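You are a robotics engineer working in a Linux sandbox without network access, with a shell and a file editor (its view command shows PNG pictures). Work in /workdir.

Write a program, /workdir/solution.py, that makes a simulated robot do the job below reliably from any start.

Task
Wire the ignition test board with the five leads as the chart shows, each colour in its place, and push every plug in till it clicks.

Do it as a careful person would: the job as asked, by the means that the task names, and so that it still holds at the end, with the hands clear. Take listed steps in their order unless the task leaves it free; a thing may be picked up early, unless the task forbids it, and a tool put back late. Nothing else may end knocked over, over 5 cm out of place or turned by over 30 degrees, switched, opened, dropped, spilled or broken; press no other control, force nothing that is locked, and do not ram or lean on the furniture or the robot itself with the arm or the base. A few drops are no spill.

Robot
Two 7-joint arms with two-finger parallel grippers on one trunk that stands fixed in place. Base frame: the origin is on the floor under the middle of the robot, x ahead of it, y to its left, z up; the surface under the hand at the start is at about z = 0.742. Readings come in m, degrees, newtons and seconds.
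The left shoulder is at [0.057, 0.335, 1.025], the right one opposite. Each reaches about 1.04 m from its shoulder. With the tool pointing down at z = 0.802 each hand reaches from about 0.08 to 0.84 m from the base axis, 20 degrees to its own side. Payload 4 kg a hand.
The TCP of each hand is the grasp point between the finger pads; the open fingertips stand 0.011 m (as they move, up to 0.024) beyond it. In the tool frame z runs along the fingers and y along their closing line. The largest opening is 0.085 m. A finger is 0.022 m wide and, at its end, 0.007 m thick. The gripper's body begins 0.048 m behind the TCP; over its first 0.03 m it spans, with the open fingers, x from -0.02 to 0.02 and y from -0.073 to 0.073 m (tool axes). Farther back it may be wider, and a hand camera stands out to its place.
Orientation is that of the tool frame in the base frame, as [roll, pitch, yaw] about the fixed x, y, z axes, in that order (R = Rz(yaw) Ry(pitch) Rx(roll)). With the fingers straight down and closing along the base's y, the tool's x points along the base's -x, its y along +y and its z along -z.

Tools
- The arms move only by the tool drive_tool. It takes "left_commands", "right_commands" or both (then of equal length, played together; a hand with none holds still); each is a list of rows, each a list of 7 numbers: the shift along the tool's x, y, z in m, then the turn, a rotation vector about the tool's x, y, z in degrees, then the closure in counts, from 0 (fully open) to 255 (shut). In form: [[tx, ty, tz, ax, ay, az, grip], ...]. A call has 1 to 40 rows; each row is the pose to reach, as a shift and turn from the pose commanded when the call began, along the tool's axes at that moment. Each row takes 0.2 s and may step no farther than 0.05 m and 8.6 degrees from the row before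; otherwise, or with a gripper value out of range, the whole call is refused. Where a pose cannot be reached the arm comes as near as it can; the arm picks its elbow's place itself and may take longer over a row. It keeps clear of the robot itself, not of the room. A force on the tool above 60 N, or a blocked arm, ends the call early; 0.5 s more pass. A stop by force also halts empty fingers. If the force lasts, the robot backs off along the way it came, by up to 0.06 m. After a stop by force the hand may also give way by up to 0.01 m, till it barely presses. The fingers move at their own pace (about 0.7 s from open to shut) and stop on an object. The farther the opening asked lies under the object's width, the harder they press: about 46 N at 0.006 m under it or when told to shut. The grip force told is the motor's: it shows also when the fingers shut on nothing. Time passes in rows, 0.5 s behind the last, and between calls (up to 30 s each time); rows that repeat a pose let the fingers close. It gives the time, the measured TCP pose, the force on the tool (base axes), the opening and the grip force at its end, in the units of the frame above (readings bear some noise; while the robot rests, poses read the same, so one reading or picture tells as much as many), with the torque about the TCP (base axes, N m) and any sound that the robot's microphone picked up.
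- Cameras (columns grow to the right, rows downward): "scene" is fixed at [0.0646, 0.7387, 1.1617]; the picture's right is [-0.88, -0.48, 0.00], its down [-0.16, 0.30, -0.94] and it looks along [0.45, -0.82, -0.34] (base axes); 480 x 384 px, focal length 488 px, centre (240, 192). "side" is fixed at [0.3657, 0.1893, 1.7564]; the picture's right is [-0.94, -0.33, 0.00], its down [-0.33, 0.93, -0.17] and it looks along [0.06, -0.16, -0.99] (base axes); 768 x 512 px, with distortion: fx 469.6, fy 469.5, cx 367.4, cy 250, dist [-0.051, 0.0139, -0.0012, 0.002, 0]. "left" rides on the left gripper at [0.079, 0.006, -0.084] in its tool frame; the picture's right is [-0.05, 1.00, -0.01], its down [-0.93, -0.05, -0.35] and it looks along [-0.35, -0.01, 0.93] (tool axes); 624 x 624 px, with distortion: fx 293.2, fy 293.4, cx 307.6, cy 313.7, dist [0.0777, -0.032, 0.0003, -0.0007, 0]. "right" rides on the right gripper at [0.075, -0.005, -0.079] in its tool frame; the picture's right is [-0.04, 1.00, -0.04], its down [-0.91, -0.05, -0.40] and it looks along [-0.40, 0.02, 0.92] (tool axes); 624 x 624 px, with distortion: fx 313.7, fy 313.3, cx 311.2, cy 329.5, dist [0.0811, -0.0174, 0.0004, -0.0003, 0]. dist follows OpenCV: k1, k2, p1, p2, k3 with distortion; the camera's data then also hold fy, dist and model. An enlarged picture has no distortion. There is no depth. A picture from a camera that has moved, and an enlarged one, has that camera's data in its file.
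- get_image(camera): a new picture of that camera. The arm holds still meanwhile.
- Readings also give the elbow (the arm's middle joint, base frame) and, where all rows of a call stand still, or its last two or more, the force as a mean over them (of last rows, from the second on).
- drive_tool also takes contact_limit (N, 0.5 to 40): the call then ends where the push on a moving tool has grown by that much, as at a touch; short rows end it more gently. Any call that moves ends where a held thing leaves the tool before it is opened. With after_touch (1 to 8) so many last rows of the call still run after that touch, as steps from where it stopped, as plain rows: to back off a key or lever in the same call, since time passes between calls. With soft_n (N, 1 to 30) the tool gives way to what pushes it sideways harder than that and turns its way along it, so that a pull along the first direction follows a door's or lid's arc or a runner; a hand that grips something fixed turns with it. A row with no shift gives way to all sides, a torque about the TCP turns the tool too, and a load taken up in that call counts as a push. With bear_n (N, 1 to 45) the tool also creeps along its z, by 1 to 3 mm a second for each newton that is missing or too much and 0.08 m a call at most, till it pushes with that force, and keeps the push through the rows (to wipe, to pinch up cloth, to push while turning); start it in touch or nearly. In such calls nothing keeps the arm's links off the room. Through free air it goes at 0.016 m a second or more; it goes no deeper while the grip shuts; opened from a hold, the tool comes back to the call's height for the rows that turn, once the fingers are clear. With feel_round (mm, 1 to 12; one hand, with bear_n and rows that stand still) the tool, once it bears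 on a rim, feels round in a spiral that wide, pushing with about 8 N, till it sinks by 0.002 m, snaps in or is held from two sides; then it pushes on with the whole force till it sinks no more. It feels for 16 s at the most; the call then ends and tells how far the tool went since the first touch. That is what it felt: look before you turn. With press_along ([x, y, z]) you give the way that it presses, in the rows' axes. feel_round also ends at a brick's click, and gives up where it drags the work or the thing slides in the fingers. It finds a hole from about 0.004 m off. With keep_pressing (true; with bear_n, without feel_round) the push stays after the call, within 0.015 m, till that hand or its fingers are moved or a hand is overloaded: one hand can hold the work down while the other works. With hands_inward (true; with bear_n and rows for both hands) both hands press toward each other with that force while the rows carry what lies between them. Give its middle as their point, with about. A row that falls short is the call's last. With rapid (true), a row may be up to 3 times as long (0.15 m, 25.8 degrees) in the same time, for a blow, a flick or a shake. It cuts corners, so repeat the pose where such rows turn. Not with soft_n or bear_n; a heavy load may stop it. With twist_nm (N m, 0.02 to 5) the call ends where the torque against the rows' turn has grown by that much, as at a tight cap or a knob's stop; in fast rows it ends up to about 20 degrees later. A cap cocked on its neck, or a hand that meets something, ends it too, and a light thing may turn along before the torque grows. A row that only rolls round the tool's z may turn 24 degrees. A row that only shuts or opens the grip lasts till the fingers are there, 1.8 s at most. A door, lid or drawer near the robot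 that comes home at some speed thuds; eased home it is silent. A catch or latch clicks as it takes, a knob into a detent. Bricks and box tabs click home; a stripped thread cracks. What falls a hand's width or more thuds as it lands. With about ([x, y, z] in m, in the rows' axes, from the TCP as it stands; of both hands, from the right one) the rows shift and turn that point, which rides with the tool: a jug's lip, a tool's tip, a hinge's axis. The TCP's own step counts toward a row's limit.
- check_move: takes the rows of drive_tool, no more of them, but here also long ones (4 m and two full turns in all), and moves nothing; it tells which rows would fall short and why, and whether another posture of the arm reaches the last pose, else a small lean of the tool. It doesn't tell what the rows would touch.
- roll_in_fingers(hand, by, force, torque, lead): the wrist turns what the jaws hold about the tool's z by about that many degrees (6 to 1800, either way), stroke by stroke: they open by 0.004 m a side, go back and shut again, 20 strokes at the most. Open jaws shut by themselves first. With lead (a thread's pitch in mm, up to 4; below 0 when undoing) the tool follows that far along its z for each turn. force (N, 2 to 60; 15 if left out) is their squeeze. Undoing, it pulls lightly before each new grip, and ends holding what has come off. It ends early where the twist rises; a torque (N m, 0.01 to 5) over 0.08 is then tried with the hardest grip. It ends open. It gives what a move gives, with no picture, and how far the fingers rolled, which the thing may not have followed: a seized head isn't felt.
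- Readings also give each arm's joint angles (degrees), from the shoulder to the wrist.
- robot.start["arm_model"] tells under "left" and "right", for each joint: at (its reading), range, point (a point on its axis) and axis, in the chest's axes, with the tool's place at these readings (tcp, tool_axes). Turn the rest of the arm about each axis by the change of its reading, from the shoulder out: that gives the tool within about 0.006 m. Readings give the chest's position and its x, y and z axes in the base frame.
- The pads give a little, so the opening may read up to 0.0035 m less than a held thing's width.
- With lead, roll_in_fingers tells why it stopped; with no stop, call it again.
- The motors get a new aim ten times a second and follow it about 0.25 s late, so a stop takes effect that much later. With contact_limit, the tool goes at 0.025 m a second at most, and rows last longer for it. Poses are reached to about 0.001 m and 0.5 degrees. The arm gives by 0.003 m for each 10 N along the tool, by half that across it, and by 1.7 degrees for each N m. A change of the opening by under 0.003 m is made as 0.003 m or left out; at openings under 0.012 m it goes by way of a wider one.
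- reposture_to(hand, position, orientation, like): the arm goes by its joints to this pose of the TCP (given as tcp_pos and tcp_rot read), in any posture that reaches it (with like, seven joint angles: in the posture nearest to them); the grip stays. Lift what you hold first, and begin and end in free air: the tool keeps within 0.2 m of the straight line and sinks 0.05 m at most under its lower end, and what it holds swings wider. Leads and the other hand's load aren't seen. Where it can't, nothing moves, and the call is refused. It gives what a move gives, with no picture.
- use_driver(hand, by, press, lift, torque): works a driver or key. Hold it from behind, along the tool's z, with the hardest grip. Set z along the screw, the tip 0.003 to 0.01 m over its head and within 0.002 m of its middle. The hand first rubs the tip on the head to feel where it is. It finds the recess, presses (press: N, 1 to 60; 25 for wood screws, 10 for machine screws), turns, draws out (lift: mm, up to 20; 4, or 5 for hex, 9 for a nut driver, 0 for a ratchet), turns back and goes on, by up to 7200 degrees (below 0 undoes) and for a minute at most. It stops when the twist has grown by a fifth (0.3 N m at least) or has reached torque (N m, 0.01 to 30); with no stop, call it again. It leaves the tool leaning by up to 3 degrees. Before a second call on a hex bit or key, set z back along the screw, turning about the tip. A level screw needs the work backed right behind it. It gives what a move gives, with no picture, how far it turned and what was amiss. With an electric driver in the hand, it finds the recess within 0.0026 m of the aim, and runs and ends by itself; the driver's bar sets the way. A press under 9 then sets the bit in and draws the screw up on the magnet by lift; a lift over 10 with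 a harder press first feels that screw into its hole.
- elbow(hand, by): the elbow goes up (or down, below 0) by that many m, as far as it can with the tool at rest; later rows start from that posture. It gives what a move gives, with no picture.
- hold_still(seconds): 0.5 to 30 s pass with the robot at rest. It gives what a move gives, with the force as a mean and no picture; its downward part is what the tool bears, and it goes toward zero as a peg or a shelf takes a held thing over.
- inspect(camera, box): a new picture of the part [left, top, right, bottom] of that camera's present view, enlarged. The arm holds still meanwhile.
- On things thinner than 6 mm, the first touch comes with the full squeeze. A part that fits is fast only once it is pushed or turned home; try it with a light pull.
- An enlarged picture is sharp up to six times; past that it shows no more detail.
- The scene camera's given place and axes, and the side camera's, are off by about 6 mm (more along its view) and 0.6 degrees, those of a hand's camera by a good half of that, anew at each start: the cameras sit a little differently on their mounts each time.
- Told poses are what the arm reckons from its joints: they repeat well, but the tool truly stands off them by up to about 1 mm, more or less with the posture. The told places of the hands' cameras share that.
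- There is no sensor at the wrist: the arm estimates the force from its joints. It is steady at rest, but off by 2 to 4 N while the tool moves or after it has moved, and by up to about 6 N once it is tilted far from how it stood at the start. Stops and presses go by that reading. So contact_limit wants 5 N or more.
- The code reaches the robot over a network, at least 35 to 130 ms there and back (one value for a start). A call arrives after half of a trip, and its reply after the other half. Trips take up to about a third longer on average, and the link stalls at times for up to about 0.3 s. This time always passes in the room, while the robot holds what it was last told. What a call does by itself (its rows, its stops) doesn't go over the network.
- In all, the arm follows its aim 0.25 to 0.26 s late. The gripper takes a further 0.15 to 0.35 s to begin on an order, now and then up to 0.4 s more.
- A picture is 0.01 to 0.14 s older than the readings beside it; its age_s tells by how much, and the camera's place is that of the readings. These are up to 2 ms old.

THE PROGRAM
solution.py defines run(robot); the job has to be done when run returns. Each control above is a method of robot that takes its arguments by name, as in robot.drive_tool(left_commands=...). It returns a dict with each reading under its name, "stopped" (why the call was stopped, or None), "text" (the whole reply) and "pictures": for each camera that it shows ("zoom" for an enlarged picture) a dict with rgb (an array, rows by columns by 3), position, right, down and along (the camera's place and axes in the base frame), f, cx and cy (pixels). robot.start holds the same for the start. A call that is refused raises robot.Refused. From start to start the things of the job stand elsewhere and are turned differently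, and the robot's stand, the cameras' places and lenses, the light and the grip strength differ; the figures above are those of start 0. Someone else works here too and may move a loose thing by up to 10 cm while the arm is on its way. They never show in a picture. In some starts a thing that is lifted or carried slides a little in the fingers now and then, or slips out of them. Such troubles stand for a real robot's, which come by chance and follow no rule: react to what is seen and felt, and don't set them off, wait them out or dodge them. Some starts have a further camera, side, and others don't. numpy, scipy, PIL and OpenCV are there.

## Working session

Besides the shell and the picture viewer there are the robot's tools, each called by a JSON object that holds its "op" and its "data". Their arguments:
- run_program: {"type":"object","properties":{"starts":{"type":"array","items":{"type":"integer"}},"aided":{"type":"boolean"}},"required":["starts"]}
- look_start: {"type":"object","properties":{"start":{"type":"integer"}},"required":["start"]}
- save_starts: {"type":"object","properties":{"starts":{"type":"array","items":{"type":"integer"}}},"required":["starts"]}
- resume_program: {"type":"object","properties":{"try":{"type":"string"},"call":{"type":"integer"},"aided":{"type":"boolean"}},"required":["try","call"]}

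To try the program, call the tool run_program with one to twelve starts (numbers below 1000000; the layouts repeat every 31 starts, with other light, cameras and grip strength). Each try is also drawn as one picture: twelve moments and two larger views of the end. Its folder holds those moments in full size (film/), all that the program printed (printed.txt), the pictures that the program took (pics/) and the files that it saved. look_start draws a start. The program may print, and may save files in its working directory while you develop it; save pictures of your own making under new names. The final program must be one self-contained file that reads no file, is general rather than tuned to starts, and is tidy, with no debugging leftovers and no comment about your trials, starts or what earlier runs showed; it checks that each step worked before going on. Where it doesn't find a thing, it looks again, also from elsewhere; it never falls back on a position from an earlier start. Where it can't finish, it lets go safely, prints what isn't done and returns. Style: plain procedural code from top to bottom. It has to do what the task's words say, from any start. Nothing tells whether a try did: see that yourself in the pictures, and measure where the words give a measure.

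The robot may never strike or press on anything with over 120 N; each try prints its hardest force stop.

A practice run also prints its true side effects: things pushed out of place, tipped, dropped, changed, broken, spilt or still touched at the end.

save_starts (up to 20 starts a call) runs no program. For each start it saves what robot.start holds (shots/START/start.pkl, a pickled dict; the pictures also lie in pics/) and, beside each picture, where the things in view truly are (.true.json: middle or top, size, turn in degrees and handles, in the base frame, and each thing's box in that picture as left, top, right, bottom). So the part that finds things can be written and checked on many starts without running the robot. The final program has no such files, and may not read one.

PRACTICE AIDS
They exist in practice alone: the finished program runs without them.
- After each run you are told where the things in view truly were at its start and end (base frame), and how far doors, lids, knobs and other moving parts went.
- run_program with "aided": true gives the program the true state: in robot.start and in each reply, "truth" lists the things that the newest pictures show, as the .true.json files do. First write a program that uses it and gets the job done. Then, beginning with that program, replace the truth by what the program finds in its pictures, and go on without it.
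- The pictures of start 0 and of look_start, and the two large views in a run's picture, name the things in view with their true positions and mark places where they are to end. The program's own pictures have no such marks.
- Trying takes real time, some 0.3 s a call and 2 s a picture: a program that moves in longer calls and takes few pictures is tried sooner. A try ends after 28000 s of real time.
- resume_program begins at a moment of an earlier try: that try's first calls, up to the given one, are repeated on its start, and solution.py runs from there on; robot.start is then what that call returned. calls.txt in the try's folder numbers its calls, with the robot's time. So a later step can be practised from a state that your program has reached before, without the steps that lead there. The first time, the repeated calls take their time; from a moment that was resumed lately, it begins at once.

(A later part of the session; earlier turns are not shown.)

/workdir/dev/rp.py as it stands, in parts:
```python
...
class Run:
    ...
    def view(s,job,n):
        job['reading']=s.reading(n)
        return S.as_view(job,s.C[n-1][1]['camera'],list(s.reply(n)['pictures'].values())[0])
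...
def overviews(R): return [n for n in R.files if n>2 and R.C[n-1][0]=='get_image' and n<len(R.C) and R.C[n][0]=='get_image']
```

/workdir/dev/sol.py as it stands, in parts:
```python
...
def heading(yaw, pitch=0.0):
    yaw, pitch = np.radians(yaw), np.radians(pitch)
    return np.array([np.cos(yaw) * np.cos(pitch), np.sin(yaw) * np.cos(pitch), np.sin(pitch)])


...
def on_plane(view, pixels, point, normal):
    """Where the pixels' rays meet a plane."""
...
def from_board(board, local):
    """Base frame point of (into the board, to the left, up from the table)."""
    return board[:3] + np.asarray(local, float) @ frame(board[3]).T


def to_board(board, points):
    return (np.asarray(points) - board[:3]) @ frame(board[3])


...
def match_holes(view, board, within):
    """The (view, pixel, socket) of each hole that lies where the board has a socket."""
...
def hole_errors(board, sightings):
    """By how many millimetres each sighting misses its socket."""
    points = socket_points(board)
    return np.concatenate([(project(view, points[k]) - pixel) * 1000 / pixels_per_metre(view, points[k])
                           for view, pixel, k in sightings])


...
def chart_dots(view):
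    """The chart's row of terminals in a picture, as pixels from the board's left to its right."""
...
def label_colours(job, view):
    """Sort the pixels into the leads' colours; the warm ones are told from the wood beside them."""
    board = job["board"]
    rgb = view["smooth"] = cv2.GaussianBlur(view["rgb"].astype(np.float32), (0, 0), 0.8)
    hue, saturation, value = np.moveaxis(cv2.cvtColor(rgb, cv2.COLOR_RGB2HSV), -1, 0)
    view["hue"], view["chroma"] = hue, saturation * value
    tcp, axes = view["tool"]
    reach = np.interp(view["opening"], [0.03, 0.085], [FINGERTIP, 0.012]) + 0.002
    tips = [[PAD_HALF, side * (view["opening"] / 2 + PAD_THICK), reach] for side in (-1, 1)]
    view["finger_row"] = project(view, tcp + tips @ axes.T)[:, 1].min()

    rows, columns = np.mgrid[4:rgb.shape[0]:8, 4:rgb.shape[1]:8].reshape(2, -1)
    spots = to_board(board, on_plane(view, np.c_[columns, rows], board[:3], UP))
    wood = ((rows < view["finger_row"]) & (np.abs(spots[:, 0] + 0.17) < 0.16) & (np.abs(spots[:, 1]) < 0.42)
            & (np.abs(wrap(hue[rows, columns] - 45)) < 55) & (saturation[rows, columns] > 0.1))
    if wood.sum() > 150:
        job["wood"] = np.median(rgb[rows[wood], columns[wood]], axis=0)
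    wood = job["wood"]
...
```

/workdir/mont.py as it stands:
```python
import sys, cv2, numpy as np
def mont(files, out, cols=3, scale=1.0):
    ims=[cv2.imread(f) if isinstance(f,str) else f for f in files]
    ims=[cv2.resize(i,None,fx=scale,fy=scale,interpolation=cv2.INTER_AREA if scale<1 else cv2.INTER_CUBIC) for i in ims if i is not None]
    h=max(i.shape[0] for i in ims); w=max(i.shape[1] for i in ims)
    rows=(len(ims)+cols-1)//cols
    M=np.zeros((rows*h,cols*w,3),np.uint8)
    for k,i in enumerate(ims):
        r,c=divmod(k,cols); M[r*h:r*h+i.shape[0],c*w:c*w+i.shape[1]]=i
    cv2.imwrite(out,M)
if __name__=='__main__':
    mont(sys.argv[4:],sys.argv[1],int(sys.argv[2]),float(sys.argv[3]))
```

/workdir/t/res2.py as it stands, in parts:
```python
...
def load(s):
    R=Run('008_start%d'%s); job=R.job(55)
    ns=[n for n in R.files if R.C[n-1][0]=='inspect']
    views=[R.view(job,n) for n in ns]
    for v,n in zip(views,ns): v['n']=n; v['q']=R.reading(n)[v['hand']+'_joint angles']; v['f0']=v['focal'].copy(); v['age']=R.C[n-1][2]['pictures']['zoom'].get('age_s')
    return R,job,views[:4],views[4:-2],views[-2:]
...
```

```bash
cd /workdir && cat src/60_insert.py
```

```text
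# ---------------------------------------------------------------- plugging in

def pin_pose(job, held, socket, offset):
    """The hand's pose with the plug square to the board and its pin's end offset from a socket."""
    board = job["board"]
    axes = tool_axes(board[3], lean_of(held))
    return socket_points(board)[socket] + frame(board[3]) @ offset - axes @ held["pin"], axes


def sits_well(job, held):
    """Whether the plug can go home as it is held, before the fingers meet the board."""
    corner = np.array([-PAD_HALF, 0, FINGERTIP])
    free = (held["pin"] - corner) @ held["axes"][:, 0] - PIN_LENGTH * job["board"][4]
    return 2 < lean_of(held) < 33 and free > 0 and held["middle"][2] < FINGERTIP + 0.002


def look_at_held(job, hand, held):
    tcp, axes = pose_of(job, hand)
    return look_at(job, hand, tcp + axes @ (held["middle"] + held["pin"]) / 2, 0.039)


def locate_socket(job, hand, held, socket):
    """Bring the pin before a socket, placing the board by what this hand sees. Gives the last picture."""
    camera_side = job["camera"][hand]["mount"][0][1] + job["correction"][hand][0]
    board = np.r_[job["board"][:2], job["table"], job["board"][3:]]
    sightings = []
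    for offset, near in (([-0.04, 0.02, 0.11], False), ([-0.035, 0.38 * camera_side, 0.01], True),
                         ([-0.012, 0.3 * camera_side, 0], True)):
        caution = {"contact_limit": 6} if near and not sightings else {}
        arrived = move(job, hand, [pin_pose(job, held, socket, offset)], 0.015, **caution)
        view = look_at_held(job, hand, held) if near else look_at(job, hand, socket_points(board)[socket], 0.11)
        sightings += [seen for seen in match_holes(view, job["board"], 0.004 if sightings else 0.008)
                      if seen[2] not in job["seated"]]
        if sightings:
            job["board"] = fit_board(board, sightings, np.array([0.005, 0.005, 0.0008, 0.5, 0]))
        elif near:
            return None
    log('socket', [int(k) for _, _, k in sightings], (job['board'] - board) * [1000, 1000, 1000, 1, 0], np.abs(hole_errors(job['board'], sightings)).max())  #DEV
    return view if arrived and any(seen[2] == socket for seen in sightings) else None


def holding_poses(job, hand, socket):
    """Poses in which this hand's shut fingers stand on a plain top of the board, behind a socket first."""
    board = job["board"]
    pusher = cKDTree(hand_at(insertion_pose(job, socket, 4)))
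    stances = []
    for tilt, turn in itertools.product((14, 22, 30, 38, 46), (45, 65, 85, 30)):
        axes = tool_axes(board[3] - turn * SIDES[hand], tilt)
        tcp = PAD_HALF * np.sin(np.radians(tilt)) * UP - FINGERTIP * axes[:, 2]
        stances.append((tcp, axes, hand_at((tcp, axes), 0)))
    lefts = np.arange(*BOARD_BOXES[CASE, :, 1] + [0.015, -0.015], 0.007)
    offered = []
    for left in sorted(lefts, key=lambda left: abs(left - SOCKETS[socket] - 0.045 * SIDES[hand])):
        if any(abs(left - other) < 0.03 for other in offered) or len(offered) > 5:
            continue
        for into, (tcp, axes, outside) in itertools.product((0.097, 0.108, 0.07, 0.04, 0.033, 0.027), stances):
            low, high = BOARD_BOXES[UNIT, :, :2] + [[0.045, 0.012], [-0.008, -0.012]]
            floor = UNIT if np.minimum([into, left] - low, high - [into, left]).min() > 0 else CASE
            spot = from_board(board, board[4] * np.array([into, left, BOARD_BOXES[floor, 1, 2]]))
            if (stretch(job, hand, (spot + tcp + 0.03 * UP, axes)) < WRIST_REACH - 0.025
                    and (into < 0.05 or to_board(job["board_at_chart"], spot)[0] < CHART_FOOT)
                    and board_clearance(job, spot + outside, np.delete(BOARD_BOXES, [CASE, floor], 0)) > 0.005
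                    and pusher.query(spot + outside - 0.008 * heading(board[3]))[0].min() > 0.015):
                offered.append(left)
                yield spot + tcp, axes
                break


def touch_board(job, hand, socket):
    """Set this hand's shut fingers on the board, beside a socket. True if they felt its top."""
    job["grip"][hand] = 255
    for point, axes in holding_poses(job, hand, socket):
        if travel(job, hand, (point + 0.03 * UP, axes)):
            stopped = not drive(job, hand, [(point - 0.008 * UP, axes)], 0.003, contact_limit=6)
            log('touched', stopped, (pose_of(job, hand)[0] - point) * 1000)  #DEV
            if pose_of(job, hand)[0][2] < point[2] + 0.005:
                return stopped
    return False


def hold_board(job, hand):
    """The hand that touches the board keeps pressing it down and toward the robot."""
    for rows in (6, 4, 2):
        way = -heading(job["board"][3], HOLD_SLOPE) @ job["aim"][hand][1]
        if drive(job, hand, [job["aim"][hand]] * rows, bear_n=45, keep_pressing=True, press_along=way.tolist()):
            break
    log('holding', force_of(job, hand) @ frame(job['board'][3]))  #DEV


def release_board(job, hand):
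    """Take back the pressing, by as much as the arm has given way, and lift the fingers off."""
    point, axes = job["aim"][hand]
    point = point + min(np.linalg.norm(force_of(job, hand)) / 1000, 0.038) * heading(job["board"][3], HOLD_SLOPE)
    drive(job, hand, [(point, axes), (point + 0.028 * UP, axes)], 0.008)
    job["aim"][hand] = pose_of(job, hand)


def pin_depth(job, hand, pin, socket):
    tcp, axes = pose_of(job, hand)
    return (tcp + axes @ pin - socket_points(job["board"])[socket]) @ heading(job["board"][3])


def popped(job):
    return "pop" in job["heard"]


def clicked(job):
    return ("snap" in job["heard"] or "click" in job["heard"]) and not popped(job)


def ease_off(job, hand, force):
    """Lessen the push on the plug to about this force."""
    inward = heading(job["board"][3])
    point, axes = job["aim"][hand]
    excess = (point - pose_of(job, hand)[0]) @ inward - force / ARM_STIFFNESS
    if excess > 0.001:
        drive(job, hand, [(point - excess * inward, axes)], 0.004)


def feel_for_hole(job, hand, pin, idle):
    """Feel round on the socket's rim till the pin sinks in, then set the plug square and free of strain."""
    ease_off(job, hand, 4)
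    square = job["aim"][hand][1]
    drive(job, hand, [job["aim"][hand]] * 6, bear_n=9, feel_round=4,
          press_along=(heading(job["board"][3]) @ square).tolist())
    tcp, axes = pose_of(job, hand)
    job["aim"][hand] = tcp + (idle - force_of(job, hand)) / ARM_STIFFNESS, axes
    drive(job, hand, [(tcp + (axes - square) @ pin, square)])


def push(job, hand, pin, socket, idle):
    """Push on stroke by stroke, rocking a tight plug a little, till it clicks or goes no farther."""
    inward, across, _ = frame(job["board"][3]).T
    for _ in range(16):
        force, depth, home = (idle - force_of(job, hand)) @ inward, pin_depth(job, hand, pin, socket), clicked(job)
        log('push %.1f' % (depth * 1000), np.round((force_of(job, hand) - idle) @ frame(job['board'][3]), 1))  #DEV
        if force > (18 if home else 46 if depth > PAST_RIM else 24) or depth > PIN_LENGTH + 0.003:
            return
        point, axes = job["aim"][hand]
        stroke = []
        for pitch in (0, 1.5, 3, 1.5, 0, -1.5, 0.25) if force > 19 else (0.25,):
            turned = Rotation.from_rotvec(-pitch * across, degrees=True).as_matrix() @ axes
            stroke.append((point + (axes - turned) @ pin + 0.0027 * inward + 0.0003 * UP, turned))
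        if not drive(job, hand, stroke, 0.0015) or home:
            return


def push_home(job, hand, pin, socket, helped):
    """Push the pin into the socket before it; if helped, the other hand holds the board. True if it clicked."""
    helper, inward = OTHER[hand], heading(job["board"][3])
    job["heard"] = ""
    outside = pin_depth(job, hand, pin, socket) < 0
    idle = force_of(job, hand)
    if outside:
        trim(job, hand, socket_points(job["board"])[socket] - 0.003 * inward, pin, 0.0005)
        idle = force_of(job, hand)
        point, axes = job["aim"][hand]
        drive(job, hand, [(point + 0.011 * inward, axes)], 0.0015, contact_limit=10)
    log('entered', pin_depth(job, hand, pin, socket), force_of(job, hand) - idle)  #DEV
    if helped:
        hold_board(job, helper)
    for least in (0.0025, PAST_RIM):
        if outside and pin_depth(job, hand, pin, socket) < least:
            feel_for_hole(job, hand, pin, idle)
            log('felt', pin_depth(job, hand, pin, socket))  #DEV
        push(job, hand, pin, socket, idle)
        if clicked(job) or pin_depth(job, hand, pin, socket) > PAST_RIM:
            break
    if helped:
        ease_off(job, hand, 7)
        release_board(job, helper)
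    ease_off(job, hand, 1)
    rest(job, helper)
    job["board_in_doubt"] |= popped(job) or pin_depth(job, hand, pin, socket) > PIN_LENGTH + 0.003
    return clicked(job)


def shows_socket(job, view, socket):
    return any(seen[2] == socket for seen in match_holes(view, job["board"], 0.002))


def has_slid(job, hand, view, held):
    """Whether the plug sits otherwise in the fingers than it did."""
    seen = fit_held(job, label_colours(job, view), held, with_pin=False)
    tcp, axes = view["tool"]
    pins = tcp + [held["pin"], seen["pin"]] @ axes.T
    slid = np.linalg.norm(np.diff(project(view, pins), axis=0)) / pixels_per_metre(view, pins[0])
    log('slid', slid, seen['support'], lean_of(seen))  #DEV
    return slid > 0.0012 or not holds_body(job, hand)


def plug_in(job, hand, held, socket, other_end):
    """Take the held plug to a socket and push it in, or else lay it down. The hand ends empty."""
    standoff = [-0.085, 0, 0.035]
    goal = pin_pose(job, held, socket, standoff)
    far_socket = sum(job["chart"][COLOURS[held["colour"]]]) - socket
    arrived = (other_end is None and lay_out(job, hand, held["colour"], goal, far_socket)
               or carry(job, hand, goal, other_end))
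    for _ in range(3):
        seen = arrived and not job["board_in_doubt"] and held_plug(job, hand, held)
        if not seen or not sits_well(job, seen):
            break
        held = seen
        before = locate_socket(job, hand, held, socket)
        if before is None:
            job["board_in_doubt"] = True
            break
        helped = touch_board(job, OTHER[hand], socket)
        view = look_at_held(job, hand, held)
        job["board_in_doubt"] = shows_socket(job, before, socket) and not shows_socket(job, view, socket)
        log('helped', helped, shows_socket(job, before, socket), shows_socket(job, view, socket))  #DEV
        if not job["board_in_doubt"] and not has_slid(job, hand, view, held):
            move(job, hand, [pin_pose(job, held, socket, [-0.003, 0, 0])])
            home = push_home(job, hand, held["pin"], socket, helped)
            look_at(job, hand, socket_points(job["board"])[socket], 0.03)  #DEV
            point, axes = job["aim"][hand]
            way_out = [(point - 0.025 * heading(job["board"][3]), axes)]
            if (home or pin_depth(job, hand, held["pin"], socket) > PAST_RIM and not popped(job)
                    or not drive(job, hand, way_out, 0.003, contact_limit=8)):
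                let_go(job, hand)
                job["seated"][socket] = held["colour"]
                if home:
                    job["home"].add(socket)
                return
        rest(job, OTHER[hand])
        arrived = move(job, hand, [pin_pose(job, held, socket, standoff)], 0.015)
    if job["reading"][hand + "_width"] > 0.001:
        lay_down(job, hand, pin_pose(job, held, socket, standoff)[0], [hand], other_end, tilt=laying_tilt(held))
    else:
        let_go(job, hand)


def press_in(job, socket, middle):
    """Push again on a plug that stands out of its socket, holding its body or, in turn, its tail."""
    board, hand = job["board"], pusher_for(job, socket)
    inward = heading(board[3])
    job["presses"][socket] += 1
    back = 0.004 if job["presses"][socket] % 2 else BODY_HALF * board[4] + PAD_HALF + 0.002
    rest(job, OTHER[hand])
    for tilt in (5, 14, 24):
        grip = {"tip": middle - back * inward - 0.007 * UP, "axes": tool_axes(board[3], tilt), "opening": 0.025}
        if hover(job, hand, grip):
            if (close_on(job, hand, grip) or 0) > 0.003:
                tcp, axes = pose_of(job, hand)
                pin = (middle + (BODY_HALF + PIN_LENGTH) * board[4] * inward - tcp) @ axes
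                if push_home(job, hand, pin, socket, touch_board(job, OTHER[hand], socket)):
                    job["home"].add(socket)
            let_go(job, hand)
            return


def seated_plug(job, hand, socket):
    """The middle of the plug in a socket as this hand's camera sees it, or None."""
    board = job["board"]
    inward = heading(board[3])
    middle = socket_points(board)[socket] - BODY_HALF * board[4] * inward
    view = label_colours(job, look_at(job, hand, middle, 0.04))

    def doubts(pose):
        return np.r_[(pose[:3] - middle) @ frame(board[3]) / [0.01, 0.003, 0.0003],
                     (pose[3:] - [board[3], 0, 20]) / [2, 1, 40]]

    guesses = [{"colour": job["seated"][socket], "pose": np.r_[middle + depth * inward, board[3], 0, roll]}
               for depth in (0, -0.006, 0.006) for roll in (0, 45)]
    best = max((fit_plug(job, [view], guess, doubts, with_pin=False) for guess in guesses),
               key=lambda fit: fit["support"])
    log('seat', socket, (best['pose'][:3] - middle) @ frame(board[3]) * 1000, best['pose'][3:], best['support'])  #DEV
    return best["pose"][:3] if best["support"] > 0.3 else None


def check_seats(job):
    """Look at each plug in the board, and press on those that stand out of the row."""
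    board = job["board"]
    middles = {}
    for hand, side in SIDES.items():
        rest(job, OTHER[hand])
        job["grip"][hand] = 0
        pose = from_board(board, [-0.06, 0.02 + 0.135 * side, 0.18]), tool_axes(board[3], 8)
        travel(job, hand, within_reach(job, hand, pose))
        for socket in job["seated"]:
            if (SOCKETS[socket] - 0.02) * side > 0:
                middles[socket] = seated_plug(job, hand, socket)
    gaps = {socket: -to_board(board, middle)[0] - BODY_HALF * board[4]
            for socket, middle in middles.items() if middle is not None}
    job["seated"] = {socket: job["seated"][socket] for socket in gaps}

    def misses(line):
        return np.r_[[gaps[socket] - np.polyval(line, SOCKETS[socket]) for socket in job["home"] & set(gaps)],
                     line / [20, 4]] / 0.001

    row = least_squares(misses, [0, 0], loss="soft_l1").x
    job["home"] = {socket for socket, gap in gaps.items()
                   if gap - np.polyval(row, SOCKETS[socket]) < (0.0035 if socket in job["home"] else 0.002)
                   and (socket in job["home"] or job["presses"][socket])}
    for socket in unlatched(job):
        press_in(job, socket, middles[socket])


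def unlatched(job):
    """The sockets whose plugs are in, but still want pressing."""
    return [socket for socket in job["seated"] if socket not in job["home"] and job["presses"][socket] < 4]
```

```bash
cd /workdir && cat src/90_main.py; cat dev/rp.py; cat t/lim.py; cat build.sh test.sh
```

```text
# ---------------------------------------------------------------- the job

def begin(robot):
    start = robot.start
    job = {"robot": robot, "reading": start, "heard": "", "aim": {}, "camera": {}, "shoulder": {},
           "grip": {hand: 0 for hand in SIDES}, "correction": {hand: np.zeros(6) for hand in SIDES},
           "tip_offset": {hand: 0.0 for hand in SIDES}, "wood": np.array([120.0, 100.0, 70.0]),
           "seated": {}, "home": set(), "presses": [0] * len(SOCKETS), "setbacks": [], "board_in_doubt": False}
    for hand in SIDES:
        tcp, axes = job["aim"][hand] = pose_of(job, hand)
        view = job["camera"][hand] = look(job, hand)
        view["mount"] = (view["told"][0] - tcp) @ axes, view["told"][1] @ axes
        job["shoulder"][hand] = np.add(start["chest position"], start["arm_model"][hand]["point"][1])
    _DBG['job'] = job  #DEV
    return job


def prepare(job):
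    """Calibrate the cameras, find the board and read its chart. Gives what went wrong, if anything."""
    for hand in SIDES:
        reset_posture(job, hand)
    for hand in SIDES:
        for yaw in (30, -30, 0):
            if calibrate(job, hand):
                break
            travel(job, hand, (rest_pose(hand)[0], tool_axes(yaw, -15)))
    if not find_board(job):
        return "the board's sockets were not found"
    job["chart"] = read_chart(job)
    if job["chart"] is None:
        return "the chart could not be read"
    overview(job)
    for hand in SIDES:
        feel_table(job, hand)
    return None


def free_sockets(job, colour):
    return [socket for socket in job["chart"][COLOURS[colour]] if socket not in job["seated"]]


def note_setback(job, plug, kind):
    kind != 'cord' and log('setback', kind)  #DEV
    job["setbacks"].append((plug["colour"], plug["pose"][:2], kind))


def setbacks(job, plug, kind):
    """How often this has gone wrong with a plug where it now lies."""
    return sum(colour == plug["colour"] and what == kind and np.linalg.norm(place - plug["pose"][:2]) < 0.009
               for colour, place, what in job["setbacks"])


def loose_plugs(job, colour):
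    plugs = [plug for plug in job["scene"]["plugs"] if plug["colour"] == colour
             and not is_seated(job, plug) and setbacks(job, plug, "unseen") < 2]
    plugs.sort(key=lambda plug: 0.4 * setbacks(job, plug, "unseen") - plug["score"])
    return plugs[:len(free_sockets(job, colour))]


def seated_end(job, colour):
    """The plug of this lead that is in the board already, or None."""
    board = job["board"]
    middles = socket_points(board) - BODY_HALF * board[4] * heading(board[3])
    return next(({"colour": colour, "pose": np.r_[middles[socket], board[3], 0, 0]}
                 for socket, seated in job["seated"].items() if seated == colour), None)


def best_move(job, colour):
    """The easiest way to take a plug of this lead to one of its sockets: (cost, plug, socket, hand)."""
    moves = []
    for plug in loose_plugs(job, colour):
        for socket in free_sockets(job, colour):
            for hand in SIDES:
                grip = plan_grip(job, hand, plug, job["scene"]["beads"], socket, 0)
                cost = 0 if grip else 9
                grip = grip or plan_grip(job, hand, plug, job["scene"]["beads"], None, 0)
                cost += min(grip["cost"], 4 + grip["cost"] / 30) if grip else 9
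                cost += 4 * setbacks(job, plug, "blocked") + 2 * setbacks(job, plug, "missed")
                cost += 12 * np.linalg.norm(plug["pose"][:3] - socket_points(job["board"])[socket])
                cost += 3 * np.linalg.norm(plug["pose"][:3] - job["shoulder"][hand])
                cost += push_effort(job, hand, socket)
                moves.append((cost, plug, socket, hand))
    return min(moves, key=lambda move: move[0], default=(40, None, None, None))


def hindrance(job, colour):
    """How much this lead, once plugged in, would be in the way: a wide bow leaves room inside it."""
    board = job["board"]
    ends = SOCKETS[job["chart"][COLOURS[colour]]] * board[4]
    cost = -15 * np.ptp(ends)
    for other in set(range(len(COLOURS))) - {colour}:
        places = [to_board(board, plug["pose"][:3]) for plug in loose_plugs(job, other)]
        cost += 0.7 * sum(into > -0.2 and np.abs(ends - left).min() < 0.035 for into, left, _ in places) ** 2
    return cost


def work_on(job, colour):
    """One go at a lead: seat a plug of it, or make one easier to grip."""
    _, plug, socket, hand = best_move(job, colour)
    seated = seated_end(job, colour)
    other_end = seated["pose"][:3] if seated else None
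    if plug is None:
        end = seated or cord_end(job, colour)
        if end:
            draw_clear(job, end, free_sockets(job, colour)[0], other_end, from_far_end=True)
        return
    log('TAKE', COLOURS[colour], to_board(job['board'], plug['pose'][:3]), plug['pose'][3], socket, hand)  #DEV
    seen = measure_plug(job, hand, plug)
    log('truth', [(t['centre'], t['yaw'] + 90, t['tilt']) for t in truth() if t['name'] == COLOURS[colour] + ' plug'])  #DEV
    if seen is None:
        note_setback(job, plug, "unseen")
        return
    pin = from_plug(seen["pose"], [BODY_HALF + PIN_LENGTH / 2, 0, 0])
    for own in free_sockets(job, colour):
        if np.linalg.norm(pin - socket_points(job["board"])[own]) < 0.012:
            job["seated"][own] = colour
            return
    for target in (socket, None):
        grip = plan_grip(job, hand, seen, job["scene"]["beads"], target)
        log('grip', target, grip and {a: round(float(b), 4) for a, b in grip.items() if a not in ('axes', 'tip')})  #DEV
        if grip and grip["blocked"] < 3 + 8 * max(setbacks(job, plug, "blocked") - 1, 0) \
                and setbacks(job, plug, "missed") % 3 < 2:
            held = pick_up(job, hand, seen, grip)
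            if held is None:
                note_setback(job, plug, "missed")
            elif target is not None:
                plug_in(job, hand, held, socket, other_end)
            elif seated:
                lay_down(job, hand, seen["pose"][:3], {hand, pusher_for(job, socket)}, other_end, tilt=laying_tilt(held))
            else:
                spread_out(job, hand, colour, socket, tilt=laying_tilt(held))
            return
    note_setback(job, plug, "missed" if setbacks(job, plug, "missed") % 3 == 2 else "blocked")
    if best_move(job, colour)[1] is plug or setbacks(job, plug, "blocked") != 1:
        draw_clear(job, seen, socket, other_end)


def wire(job):
    """Work on the leads, one after the other, till all plugs are seen to be home."""
    goes = np.zeros(len(COLOURS))
    shifts = [(0, 0), (0, 0), (-0.04, 0.07), (0.04, -0.07)]
    fruitless = most = 0
    for _ in range(60):
        disturbed = job["board_in_doubt"] or popped(job)
        if disturbed:
            job["heard"] = ""
            find_board(job)
        if disturbed and job["seated"] or unlatched(job) or len(job["seated"]) == 2 * len(COLOURS):
            check_seats(job)
        if unlatched(job):
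            continue
        unfinished = [colour for colour in range(len(COLOURS)) if free_sockets(job, colour)]
        if not unfinished or fruitless > 15:
            return
        overview(job, shifts[fruitless % len(shifts)])
        log('scene', ' '.join('%s%.2f' % (COLOURS[p['colour']][0], p['score']) for p in job['scene']['plugs'] if not is_seated(job, p)))  #DEV
        colour = min(unfinished, key=lambda colour: best_move(job, colour)[0] / 2 + hindrance(job, colour)
                     + 20 * len(free_sockets(job, colour)) + goes[colour] ** 2)
        work_on(job, colour)
        job["board"][2] = job["table"]
        fruitless, goes[colour] = (0, 0) if len(job["seated"]) > most else (fruitless + 1, goes[colour] + 1)
        most = max(len(job["seated"]), most)


def run(robot):
    job = begin(robot)
    trouble = prepare(job)
    if trouble is None:
        wire(job)
    for hand in sorted(SIDES, key=lambda hand: job["aim"][hand][0][2]):
        job["grip"][hand] = 0
        rest(job, hand)
    if trouble:
        print(f"Not done: no lead is plugged in, because {trouble}.")
        return
    for colour, sockets in job["chart"].items():
        for socket in set(sockets) - job["home"]:
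            print(f"Not done: the {colour} lead is not home in socket {socket + 1} from the left.")
    print(f"{len(job['home'])} of {2 * len(COLOURS)} plugs are home.")
import pickle,glob,os,sys,types,cv2,numpy as np
sys.path.insert(0,'/workdir'); sys.path.insert(0,'/workdir/dev')
import sol as S
from mont import mont
np.set_printoptions(precision=4,suppress=True,linewidth=200)
class Refused(Exception): pass
class Run:
    def __init__(s,d):
        s.d=d if d.startswith('runs') else 'runs/'+d
        s.start,s.C=pickle.load(open(s.d+'/calls.pkl','rb'))
        f=[x for x in sorted(glob.glob(s.d+'/pics/*.png'),key=lambda x:int(os.path.basename(x).split('_')[0])) if not os.path.basename(x).startswith('000')]
        pc=[i+1 for i,c in enumerate(s.C) if isinstance(c[2],dict) and c[2].get('pictures')]
        s.files=dict(zip(pc,f[len(f)-len(pc):])); s.i=0; s.Refused=Refused
    def reply(s,n):
        r=s.C[n-1][2]
        if isinstance(r,str): raise Refused(r)
        r=dict(r)
        if n in s.files: r['pictures']={k:dict(p,rgb=cv2.imread(s.files[n])[:,:,::-1].copy()) for k,p in r['pictures'].items()}
        return r
    def __getattr__(s,name):
        def call(**kw):
            s.i+=1; assert s.C[s.i-1][0]==name,(s.i,name,s.C[s.i-1][0]); return s.reply(s.i)
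        return call
    def reading(s,n):
        for k in range(n,0,-1):
            r=s.C[k-1][2]
            if isinstance(r,dict) and 'left_tcp_pos' in r: return r
        return s.start
    def job(s,n):
        """job state as recorded at call n"""
        s.i=0; job=S.begin(s)
        for k in range(n,0,-1):
            if len(s.C[k-1])>3: job.update(pickle.loads(s.C[k-1][3])); break
        job['reading']=s.reading(n); s.i=n
        return job
    def view(s,job,n):
        job['reading']=s.reading(n)
        return S.as_view(job,s.C[n-1][1]['camera'],list(s.reply(n)['pictures'].values())[0])
    def truth(s,n): return s.C[n-1][2].get('truth',[])
def show(view,gamma=0.7,k=1):
    im=(255*(view['rgb'][:,:,::-1]/255.)**gamma).astype(np.uint8).copy()
    return im if k==1 else cv2.resize(im,None,fx=k,fy=k,interpolation=cv2.INTER_CUBIC)
def dots(im,px,col=(255,0,255),r=1,k=1):
    for p in np.reshape(px,(-1,2)):
        if abs(p).max()<5000: cv2.circle(im,(int(round((p[0]+.5)*k-.5)),int(round((p[1]+.5)*k-.5))),r,col,-1 if r<3 else 1)
    return im
def text(im,t):
    cv2.putText(im,str(t),(5,28),0,0.9,(0,0,0),4); cv2.putText(im,str(t),(5,28),0,0.9,(255,255,255),2); return im
def plug_over(im,job,view,pose,col=(255,0,255)):
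    pts,_,_=S.outline(view,pose,S.plug_parts(job['board'][4])); return dots(im,S.project(view,S.from_plug(pose,pts)),col)
def plane(view,o,a,b,ra,rb,res,grid=0.005):
    A,B=np.meshgrid(np.arange(ra[0],ra[1],res),np.arange(rb[0],rb[1],res))
    uv=S.project(view,np.array(o)+A[...,None]*np.array(a)+B[...,None]*np.array(b)).astype(np.float32)
    im=cv2.remap(show(view),uv[...,0],uv[...,1],cv2.INTER_CUBIC)
    if grid:
        ov=im.copy()
        for k in range(int(np.ceil(ra[0]/grid)),int(ra[1]/grid)+1):
            x=int(round((k*grid-ra[0])/res)); cv2.line(ov,(x,0),(x,im.shape[0]),(0,0,255) if k==0 else (0,255,255),1); cv2.putText(im,str(round(k*grid*1000)),(x-8,12),0,.4,(255,0,0),1)
        for k in range(int(np.ceil(rb[0]/grid)),int(rb[1]/grid)+1):
            y=int(round((k*grid-rb[0])/res)); cv2.line(ov,(0,y),(im.shape[1],y),(0,0,255) if k==0 else (0,255,255),1); cv2.putText(im,str(round(k*grid*1000)),(0,y+4),0,.4,(255,0,0),1)
        im=cv2.addWeighted(im,.7,ov,.3,0)
    return im
def top(view,board,res=0.0011,z=0.006):
    return plane(view,S.from_board(board,[0,0,z]),-S.heading(board[3]+90),-S.heading(board[3]),(-0.42,0.36),(-0.03,0.36),res,0)
def tops(R,job,n,res=0.0011):
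    a,b=[top(R.view(job,k),job['board'],res) for k in (n,n+1)]
    w=a.shape[1]//2; a[:,w:]=b[:,w:]; return text(a,n)
def overviews(R): return [n for n in R.files if n>2 and R.C[n-1][0]=='get_image' and n<len(R.C) and R.C[n][0]=='get_image']


_work = work_on
def work_on(job, colour):
    _DBG['n'] = _DBG.get('n', 0) + 1
    if _DBG['n'] > LIMIT: raise StopIteration
    _work(job, colour)
_wire = wire
def wire(job):
    try: _wire(job)
    except StopIteration: log('LIMIT')
LIMIT = 26
#!/bin/bash
# ./build.sh dev|final
cd /workdir
if [ "$1" = final ]; then cat src/*.py | grep -v '#DEV$' > solution.py; else cat src/*.py dev/wrap.py > solution.py; fi
cat src/*.py dev/wrap.py > dev/sol.py
python3 -m py_compile solution.py
python3 dev/names.py solution.py
#!/bin/bash
# ./test.sh t/x.py : solution = src + test main + wrap
cd /workdir; cat src/*.py $1 dev/wrap.py > solution.py; cat src/*.py dev/wrap.py > dev/sol.py; python3 -m py_compile solution.py
python3 dev/names.py solution.py
```

```bash
cd /workdir && ls runs | tail -25; cat runs/033_start15/log.txt | head -20; ls runs/033_start15/pics; cat dev/wrap.py; cat dev/mont.py; cat v/lab.py; ls shots | tr '\n' ' '
```

```text
028_start4
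028_start9
029_start2
030_start2
031_start9
032_start0
032_start10
032_start11
032_start13
032_start4
032_start5
032_start6
032_start9
033_start12
033_start14
033_start15
033_start32
033_start33
033_start34
033_start36
033_start37
033_start38
033_start39
033_start40
033_start44
[6] calibrated left [ 0.5709 -3.9205  2.4662  1.3194 -1.8966  2.9511] 144
[8] calibrated right [-2.3667  0.1684  9.5366 -3.4571  2.6499  4.1467] 148
[31] board [ 0.6836 -0.034   0.7346 11.9456  0.9244] err 0.6231 38
[42] cpu 2.4539
000_left.json
000_left.png
000_right.json
000_right.png
000_scene.json
000_scene.png
000_side.json
000_side.png
001_left.json
001_left.png
002_right.json
002_right.png
007_zoom.json
007_zoom.png
008_zoom.json
008_zoom.png
009_zoom.json
009_zoom.png
010_zoom.json
010_zoom.png
016_zoom.json
016_zoom.png
017_zoom.json
017_zoom.png
018_zoom.json
018_zoom.png
021_zoom.json
021_zoom.png
023_zoom.json
023_zoom.png
026_zoom.json
026_zoom.png
032_zoom.json
032_zoom.png
034_zoom.json
034_zoom.png
036_zoom.json
036_zoom.png
040_zoom.json
040_zoom.png
043_zoom.json
043_zoom.png
046_zoom.json
046_zoom.png


import pickle, time, types, traceback
_LOG = []
_CALLS = []
_DBG = {}
def log(*a):
    with np.printoptions(precision=4, suppress=True, linewidth=200):
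        _LOG.append('[%d] ' % len(_CALLS) + ' '.join('%.4f' % x if isinstance(x, (float, np.floating)) else str(x) for x in a))
def truth():
    for c in reversed(_CALLS):
        if isinstance(c[2], dict) and c[2].get('pictures') and c[2].get('truth'): return c[2]['truth']
    return []
def _strip(r):
    return {k: ({c: {a: b for a, b in p.items() if a != 'rgb'} for c, p in v.items()} if k == 'pictures' else v) for k, v in r.items()}
_run = run
def run(robot):
    def wrapped(name):
        def call(**kw):
            try:
                r = getattr(robot, name)(**kw)
            except robot.Refused as e:
                _CALLS.append((name, kw, 'refused ' + str(e))); log('REFUSED', name, str(e)[:200]); raise
            snap = pickle.dumps({k: v for k, v in _DBG.get('job', {}).items() if k not in ('robot', 'reading', 'camera', 'scene', 'pads')})
            _CALLS.append((name, kw, _strip(r), snap))
            if r.get('stopped'): log('stop', r['stopped'][:110])
            if r.get('heard'): log('heard', r['heard'])
            if name == 'check_move' and 'fall short' in r['text']: log(r['text'][:200])
            return r
        return call
    proxy = types.SimpleNamespace(start=robot.start, Refused=robot.Refused, **{n: wrapped(n) for n in ('drive_tool', 'get_image', 'inspect', 'check_move', 'reposture_to', 'hold_still', 'elbow')})
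    t0 = time.process_time()
    try:
        _run(proxy)
    except Exception:
        log(traceback.format_exc()); raise
    finally:
        log('cpu', time.process_time() - t0)
        if not _DBG.get('replay'):
            open('log.txt', 'w').write('\n'.join(_LOG) + '\n')
            pickle.dump((_strip(robot.start), _CALLS), open('calls.pkl', 'wb'))
import sys; sys.path.insert(0,'dev')
from rp import *
PAL={0:(0,0,255),1:(0,140,255),2:(0,255,255),3:(0,200,0),4:(255,60,0),-1:(120,140,150),-2:(30,30,30)}
ims=[]
for a in sys.argv[1:]:
    d,n=a.split(':'); n=int(n); R=Run(d); job=R.job(n)
    v=S.label_colours(job,R.view(job,n)); im=show(v); lab=np.zeros_like(im)
    for k,c in PAL.items(): lab[v['labels']==k]=c
    ims.append(np.vstack([cv2.resize(text(im,n),(500,500)),cv2.resize(lab,(500,500),interpolation=cv2.INTER_AREA)]))
cv2.imwrite('v/a.png',np.hstack(ims))
0 1 10 11 12 13 14 15 2 3 4 5 6 7 8 9 cat: dev/mont.py: No such file or directory
```

```bash
cd /workdir; cat mont.py | head -20; python3 - <<'E'
import cv2,numpy as np
f=['runs/033_start15/pics/%s'%n for n in ('040_zoom.png','043_zoom.png','046_zoom.png','000_scene.png')]
ims=[cv2.resize(cv2.imread(x),(480,480)) for x in f]
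cv2.imwrite('v/a.png',np.hstack(ims))
E
python3 - <<'E'
import json,glob
import numpy as np
for s in range(16):
    T={}
    for f in glob.glob('/workdir/shots/%d/pics/*.true.json'%s)+glob.glob('/workdir/shots/%d/*.true.json'%s):
        d=json.load(open(f)); d=d if isinstance(d,list) else d.get('things',d)
        for t in d: T.setdefault(t['name'],t)
    if s==0: print([ (k,v.get('centre'),v.get('size')) for k,v in T.items() if 'plug' not in k and 'socket' not in k])
E
```

```text
import sys, cv2, numpy as np
def mont(files, out, cols=3, scale=1.0):
    ims=[cv2.imread(f) if isinstance(f,str) else f for f in files]
    ims=[cv2.resize(i,None,fx=scale,fy=scale,interpolation=cv2.INTER_AREA if scale<1 else cv2.INTER_CUBIC) for i in ims if i is not None]
    h=max(i.shape[0] for i in ims); w=max(i.shape[1] for i in ims)
    rows=(len(ims)+cols-1)//cols
    M=np.zeros((rows*h,cols*w,3),np.uint8)
    for k,i in enumerate(ims):
        r,c=divmod(k,cols); M[r*h:r*h+i.shape[0],c*w:c*w+i.shape[1]]=i
    cv2.imwrite(out,M)
if __name__=='__main__':
    mont(sys.argv[4:],sys.argv[1],int(sys.argv[2]),float(sys.argv[3]))
[('red lead', [0.447, 0.058, 0.745], None), ('orange lead', [0.367, -0.211, 0.745], None), ('green lead', [0.489, 0.264, 0.746], None), ('blue lead', [0.406, -0.11, 0.745], None), ('yellow lead', [0.46, 0.251, 0.749], None), ('ignition test board', [0.664, -0.002, 0.823], [0.585, 0.121, 0.16])]
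```

View /workdir/v/a.png

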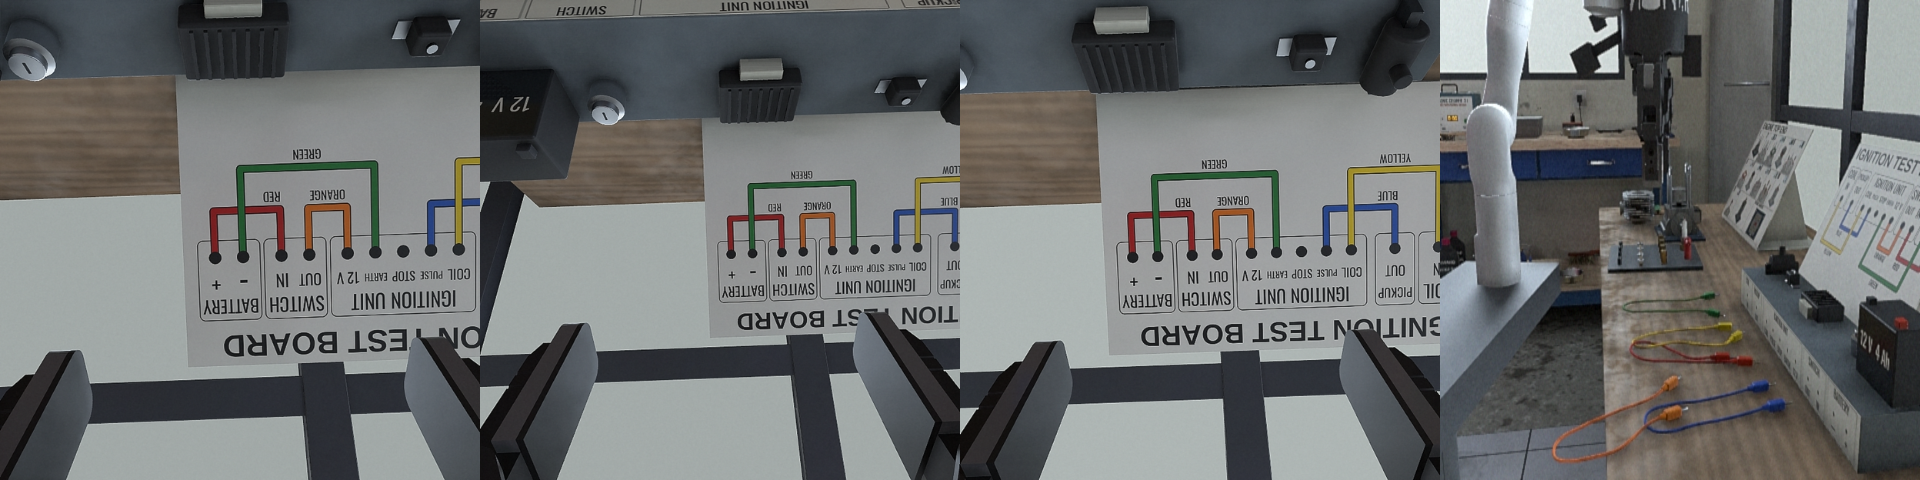

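```bash
cd /workdir && cat > v/ch.py <<'E'
import sys; sys.path.insert(0,'dev')
from rp import *
for d in sorted(glob.glob('runs/03[23]_*')):
    R=Run(d)
    out=None
    for n in sorted(R.files):
        if n>75: break
        if n<30 or R.C[n-1][0]!='inspect': continue
        job=R.job(n)
        if 'board_at_chart' not in job: continue
        v=R.view(job,n); dots_,size=S.chart_dots(v)
        if dots_ is not None:
            b=job['board']; p=S.to_board(b,S.on_plane(v,dots_[[0,-1]],S.from_board(b,[0.23,0,0]),S.heading(b[3])))
            out=(n,b,p[:,1],p[0,2],size); break
    print(d,out)
E
python3 v/ch.py
cat > v/b15.py <<'E'
import sys; sys.path.insert(0,'dev')
from rp import *
R=Run('033_start15'); job=R.job(33); b=job['board']
print(b,[ (t['name'],t.get('centre'),t.get('size'),t.get('yaw')) for t in R.start['truth'] if 'board' in t['name']])
for n in sorted(R.files):
    if 8<n<=31:
        v=R.view(job,n); s=S.match_holes(v,b,0.004)
        if s: print(n,v['hand'],[k for _,_,k in s],S.hole_errors(b,s).round(1))
E
python3 v/b15.py
```

```text
runs/032_start0 (34, array([  0.5986,  -0.0129,   0.7422, -12.8815,   1.0074]), array([ 0.2187, -0.1417]), np.float64(0.18749075210214217), np.float64(8.430297527734496))
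runs/032_start10 (37, array([ 0.6001, -0.0277,  0.733 ,  7.7234,  1.0683]), array([ 0.3064, -0.0113]), np.float64(0.16877271464222243), np.float64(5.128739757848242))
runs/032_start11 (37, array([  0.5644,  -0.0445,   0.7426, -11.8543,   0.9882]), array([ 0.1054, -0.2316]), np.float64(0.1872755642982837), np.float64(5.017511163006995))
runs/032_start13 (34, array([  0.6657,  -0.0371,   0.7422, -13.5935,   0.9377]), array([ 0.2395, -0.0816]), np.float64(0.1828151203074031), np.float64(7.275043154074778))
runs/032_start4 (36, array([0.6449, 0.0121, 0.7461, 4.3604, 1.0148]), array([ 0.2296, -0.1224]), np.float64(0.17975650762980835), np.float64(7.975218035389218))
runs/032_start5 (36, array([0.6206, 0.0872, 0.7485, 9.8876, 1.0511]), array([ 0.2226, -0.0873]), np.float64(0.1544769996936004), np.float64(6.699380116989518))
runs/032_start6 (37, array([ 0.6946, -0.0648,  0.7354, 10.7202,  0.9381]), array([ 0.2636, -0.077 ]), np.float64(0.1659911579332689), np.float64(5.766187169613552))
runs/032_start9 (43, array([ 0.5779, -0.2497,  0.7355, -3.5166,  0.9255]), array([ 0.2227, -0.0781]), np.float64(0.1744427090494246), np.float64(7.083587577458018))
runs/033_start12 (34, array([ 0.5793, -0.0352,  0.74  , -7.923 ,  0.9355]), array([ 0.2617, -0.0463]), np.float64(0.16554141720355697), np.float64(6.599286316141968))
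runs/033_start14 (36, array([0.6862, 0.0106, 0.7506, 1.1931, 1.0218]), array([ 0.1701, -0.1732]), np.float64(0.17950913361489274), np.float64(7.571308788806772))
runs/033_start15 None
runs/033_start32 (36, array([0.6303, 0.0527, 0.7468, 7.5726, 1.0723]), array([ 0.2403, -0.0914]), np.float64(0.17139854897661175), np.float64(7.1506742777215715))
runs/033_start33 (34, array([ 0.5553, -0.1496,  0.7423, -7.3556,  0.9296]), array([ 0.173 , -0.1577]), np.float64(0.18385710166128852), np.float64(7.8416632520296545))
runs/033_start34 (34, array([ 0.6062, -0.1902,  0.7484, -4.3214,  0.9737]), array([ 0.1828, -0.1433]), np.float64(0.1721401620453443), np.float64(7.673807981960539))
runs/033_start36 (36, array([0.6215, 0.0871, 0.7477, 9.9842, 1.0528]), array([ 0.2229, -0.0868]), np.float64(0.1548700278353959), np.float64(6.679914564610193))
runs/033_start37 (34, array([ 0.6963, -0.0637,  0.7331, 10.704 ,  0.9414]), array([ 0.2641, -0.0743]), np.float64(0.1681037433018425), np.float64(7.379696999186928))
runs/033_start38 (36, array([0.6024, 0.0178, 0.7325, 4.6359, 0.9765]), array([ 0.2004, -0.1609]), np.float64(0.18256282526634535), np.float64(7.7619185950303216))
runs/033_start39 (34, array([ 0.5556, -0.0649,  0.75  , -7.3879,  0.9688]), array([ 0.199 , -0.1565]), np.float64(0.1898909925846456), np.float64(8.601893972058779))
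runs/033_start40 (34, array([ 0.5767, -0.25  ,  0.7364, -3.7768,  0.9217]), array([ 0.225, -0.076]), np.float64(0.1724053166513989), np.float64(6.669075818926462))
runs/033_start44 (34, array([  0.6654,  -0.0364,   0.7425, -13.474 ,   0.9363]), array([ 0.2408, -0.0801]), np.float64(0.1842246371684133), np.float64(7.369887481359998))
[ 0.6836 -0.034   0.7346 11.9456  0.9244] [('ignition test board', [0.734, 0.0, 0.807], [0.537, 0.111, 0.147], -78.0)]
13 left [np.int64(7), np.int64(8), np.int64(9), np.int64(10)] [0.6 0.4 0.6 0.4 0.8 0.3 0.9 0.3]
14 left [np.int64(1), np.int64(2), np.int64(3), np.int64(4), np.int64(5), np.int64(6), np.int64(7), np.int64(8), np.int64(9)] [0.  0.5 0.1 0.5 0.1 0.5 0.2 0.5 0.3 0.4 0.3 0.4 0.4 0.4 0.5 0.4 0.6 0.4]
15 left [np.int64(0), np.int64(1)] [-0.   0.6  0.   0.6]
18 left [np.int64(1), np.int64(2), np.int64(3), np.int64(4), np.int64(5)] [0.4 0.2 0.4 0.1 0.4 0.1 0.5 0.1 0.6 0.1]
20 left [np.int64(1), np.int64(2), np.int64(3), np.int64(4)] [-0.2 -1.  -0.2 -0.9 -0.2 -0.9 -0.2 -0.9]
22 left [np.int64(0), np.int64(1)] [-0.1  0.1 -0.1  0. ]
27 right [np.int64(4), np.int64(5), np.int64(6), np.int64(7), np.int64(8)] [-1.5 -0.5 -1.4 -0.5 -1.3 -0.5 -1.3 -0.5 -1.2 -0.5]
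29 right [np.int64(6), np.int64(7), np.int64(8), np.int64(9)] [-0.2 -1.1 -0.1 -1.1  0.  -1.1  0.1 -1.1]
31 right [np.int64(8), np.int64(9), np.int64(10)] [-1.2 -0.4 -1.1 -0.3 -1.1 -0.3]
```

```bash
cd /workdir && python3 dev/story.py runs/033_start33 | cut -c1-200 | head -60; cat v/snap.py | head -30; cat v/mp.py; ls v dev t
```

```text
== runs/033_start33
58 y(-42,118,10 y-7) 2l out(-122,262 c-0.29) *
113 y(-140,234,35 y45) 0l blocked cord 3.1 lay(-214,204 y68)
146 y(-226,204,28 y90) 0l felt6.2 *
205 o(-80,-160,6 y-15) 7r blocked
220 b(-52,-136,10 y-67) 3r out(-100,212 c-0.23) *
301 b(-74,180,6 y45) 1l lay(-134,194 y-8)
332 b(-120,204,10 y37) 1l *
387 o(-122,-208,10 y-0) 7r out(-86,-170 c-0.19) *
440 o(-104,-164,6 y-98) 6r felt6.8 *
498 g(-64,208,6 y44) 5r out(-100,-176 c-0.32) *
554 g(-124,-132,10 y-83) 9r *
609 r(-68,416,35 y-143) 8l unseen
624 r(-68,418,35 y-151) 8l blocked
639 r(-72,422,35 y-143) 8l missed
657 r(-66,412,35 y-136) 8l missed
675 r(-64,424,28 y-151) 8l missed
699 r(-72,420,35 y-143) 8l missed
714 r(-68,414,35 y-128) 8l width 0.0164 out(-166,-144 c-0.25)
746 r(-200,-30,16 y157) 8r blocked
761 r(-208,-44,6 y-106) 8r blocked
776 r(-180,-34,16 y-8) 8r blocked
791 r(-202,-34,16 y164) 8r blocked LIMIT
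import sys,re,glob
for d in sys.argv[1:]:
    try: L=open(d+'/log.txt').read().split('\n')
    except: continue
    out=[];last=None;head=''
    for l in L:
        m=re.match(r'\[(\d+)\] push (\S+) \[\s*(\S+)\s+(\S+)\s+([-\d.]+)',l)
        if m: last=m
        elif 'heard' in l and last and 'snap' in l: out.append('%s:%.0f'%(head,-float(last[3]))); last=None
        if 'TAKE' in l: head=l.split()[-2]+l.split()[-1][0]
    if out: print(d[5:],' '.join(out))
import sys,re,time; sys.path.insert(0,'dev')
from rp import *
for a in sys.argv[1:]:
    d,n,c=a.split(':'); n=int(n); R=Run(d); job=R.job(n); c=S.COLOURS.index(c)
    ov=max(k for k in overviews(R) if k<n); views=[S.label_colours(job,R.view(job,k)) for k in (ov,ov+1)]
    low, high = (-0.42, -0.44), (0.0, 0.50)
    job['scene']={'views':views,'plugs':S.spot_plugs(job,views,range(5),low,high),'beads':S.lead_beads(job,views,low,high,0.0015)}
    job['setbacks']=[]
    p=S.loose_plugs(job,c)[0]
    vs=[S.label_colours(job,R.view(job,k)) for k in [k for k in R.files if k<=n][-3:]]
    spot=S.to_board(job['board'],p['pose'][:3])[:2]
    for o in S.spot_plugs(job,vs,[c],spot-0.06,spot+0.06)[:3]:
        t=time.time(); f=S.fit_lying_plug(job,vs,o); print(o['pose'],f['pose'],f['support'],time.time()-t)
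    print([(t['centre'],t['yaw']+90,t['tilt']) for t in R.truth(n) if t['name']==S.COLOURS[c]+' plug'])
    t=time.time(); print([S.plan_cord_grip(job,h,f,False) for h in ['right']],time.time()-t)
dev:
90_main_tmp1.py
base.py
both.py
calls.py
cam.py
col.pkl
colstat.py
ed.py
entry.py
lg.sh
moved.py
names.py
push.py
push2.py
resume.py
rp.py
scenes.py
sol.py
src_old
src_v2
src_v3
src_v4
story.py
wrap.py

t:
hang.py
hold.py
keep.py
lim.py
pad.pkl
padfit.py
padfit2.py
pads.py
res.py
res2.py
wig.py
wig2.py
wig3.py
wig4.py
wig5.py
wig6.py
wig7.py
wig8.py
wig_head.py
x.py

v:
a.png
b.png
b15.py
bl.py
blue.py
c.png
cg.py
ch.py
flip.py
h.py
holds.py
hp.py
j.py
lab.py
lo.py
mp.py
roll.py
snap.py
snap2.py
tq.py
wl.sh
```

```bash
cd /workdir && cat > v/nh.py <<'E'
import sys; sys.path.insert(0,'dev')
from rp import *
# hue histogram in wood-normalised space for the first overview of each run
rows=[]
for d in sorted(glob.glob('runs/03[23]_*')):
    R=Run(d); ov=overviews(R)
    if not ov: continue
    job=R.job(ov[0]); line=[]
    for n in (ov[0],ov[0]+1):
        v=S.label_colours(job,R.view(job,n)); rgb=v['smooth']; wood=job['wood']; b=job['board']
        yy,xx=np.mgrid[:624,:624]; sp=S.to_board(b,S.on_plane(v,np.c_[xx.ravel(),yy.ravel()],b[:3],S.UP)).reshape(624,624,3)
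        area=(sp[...,0]<-0.01)&(sp[...,0]>-0.3)&(abs(sp[...,1])<0.36)&(yy<v['finger_row'])
        h,s,val=np.moveaxis(cv2.cvtColor((rgb/wood).astype(np.float32),cv2.COLOR_RGB2HSV),-1,0)
        H=np.histogram2d(s[area],(h[area]+60)%360,bins=(50,180),range=((0,1),(0,360)))[0]
        im=cv2.applyColorMap((np.clip(np.log1p(H)/5,0,1)*255).astype(np.uint8)[::-1],cv2.COLORMAP_INFERNO)
        im=cv2.resize(im,(720,100),interpolation=cv2.INTER_NEAREST)
        for a in range(0,360,30): cv2.line(im,(a*2,0),(a*2,8),(255,255,255),1)
        cv2.putText(im,d[9:]+' '+str(wood.astype(int)),(330,22),0,.45,(255,255,255),1)
        line.append(im)
    rows.append(np.hstack(line))
cv2.imwrite('v/a.png',np.vstack(rows))
E
python3 v/nh.py
```

```text
(no output)
```

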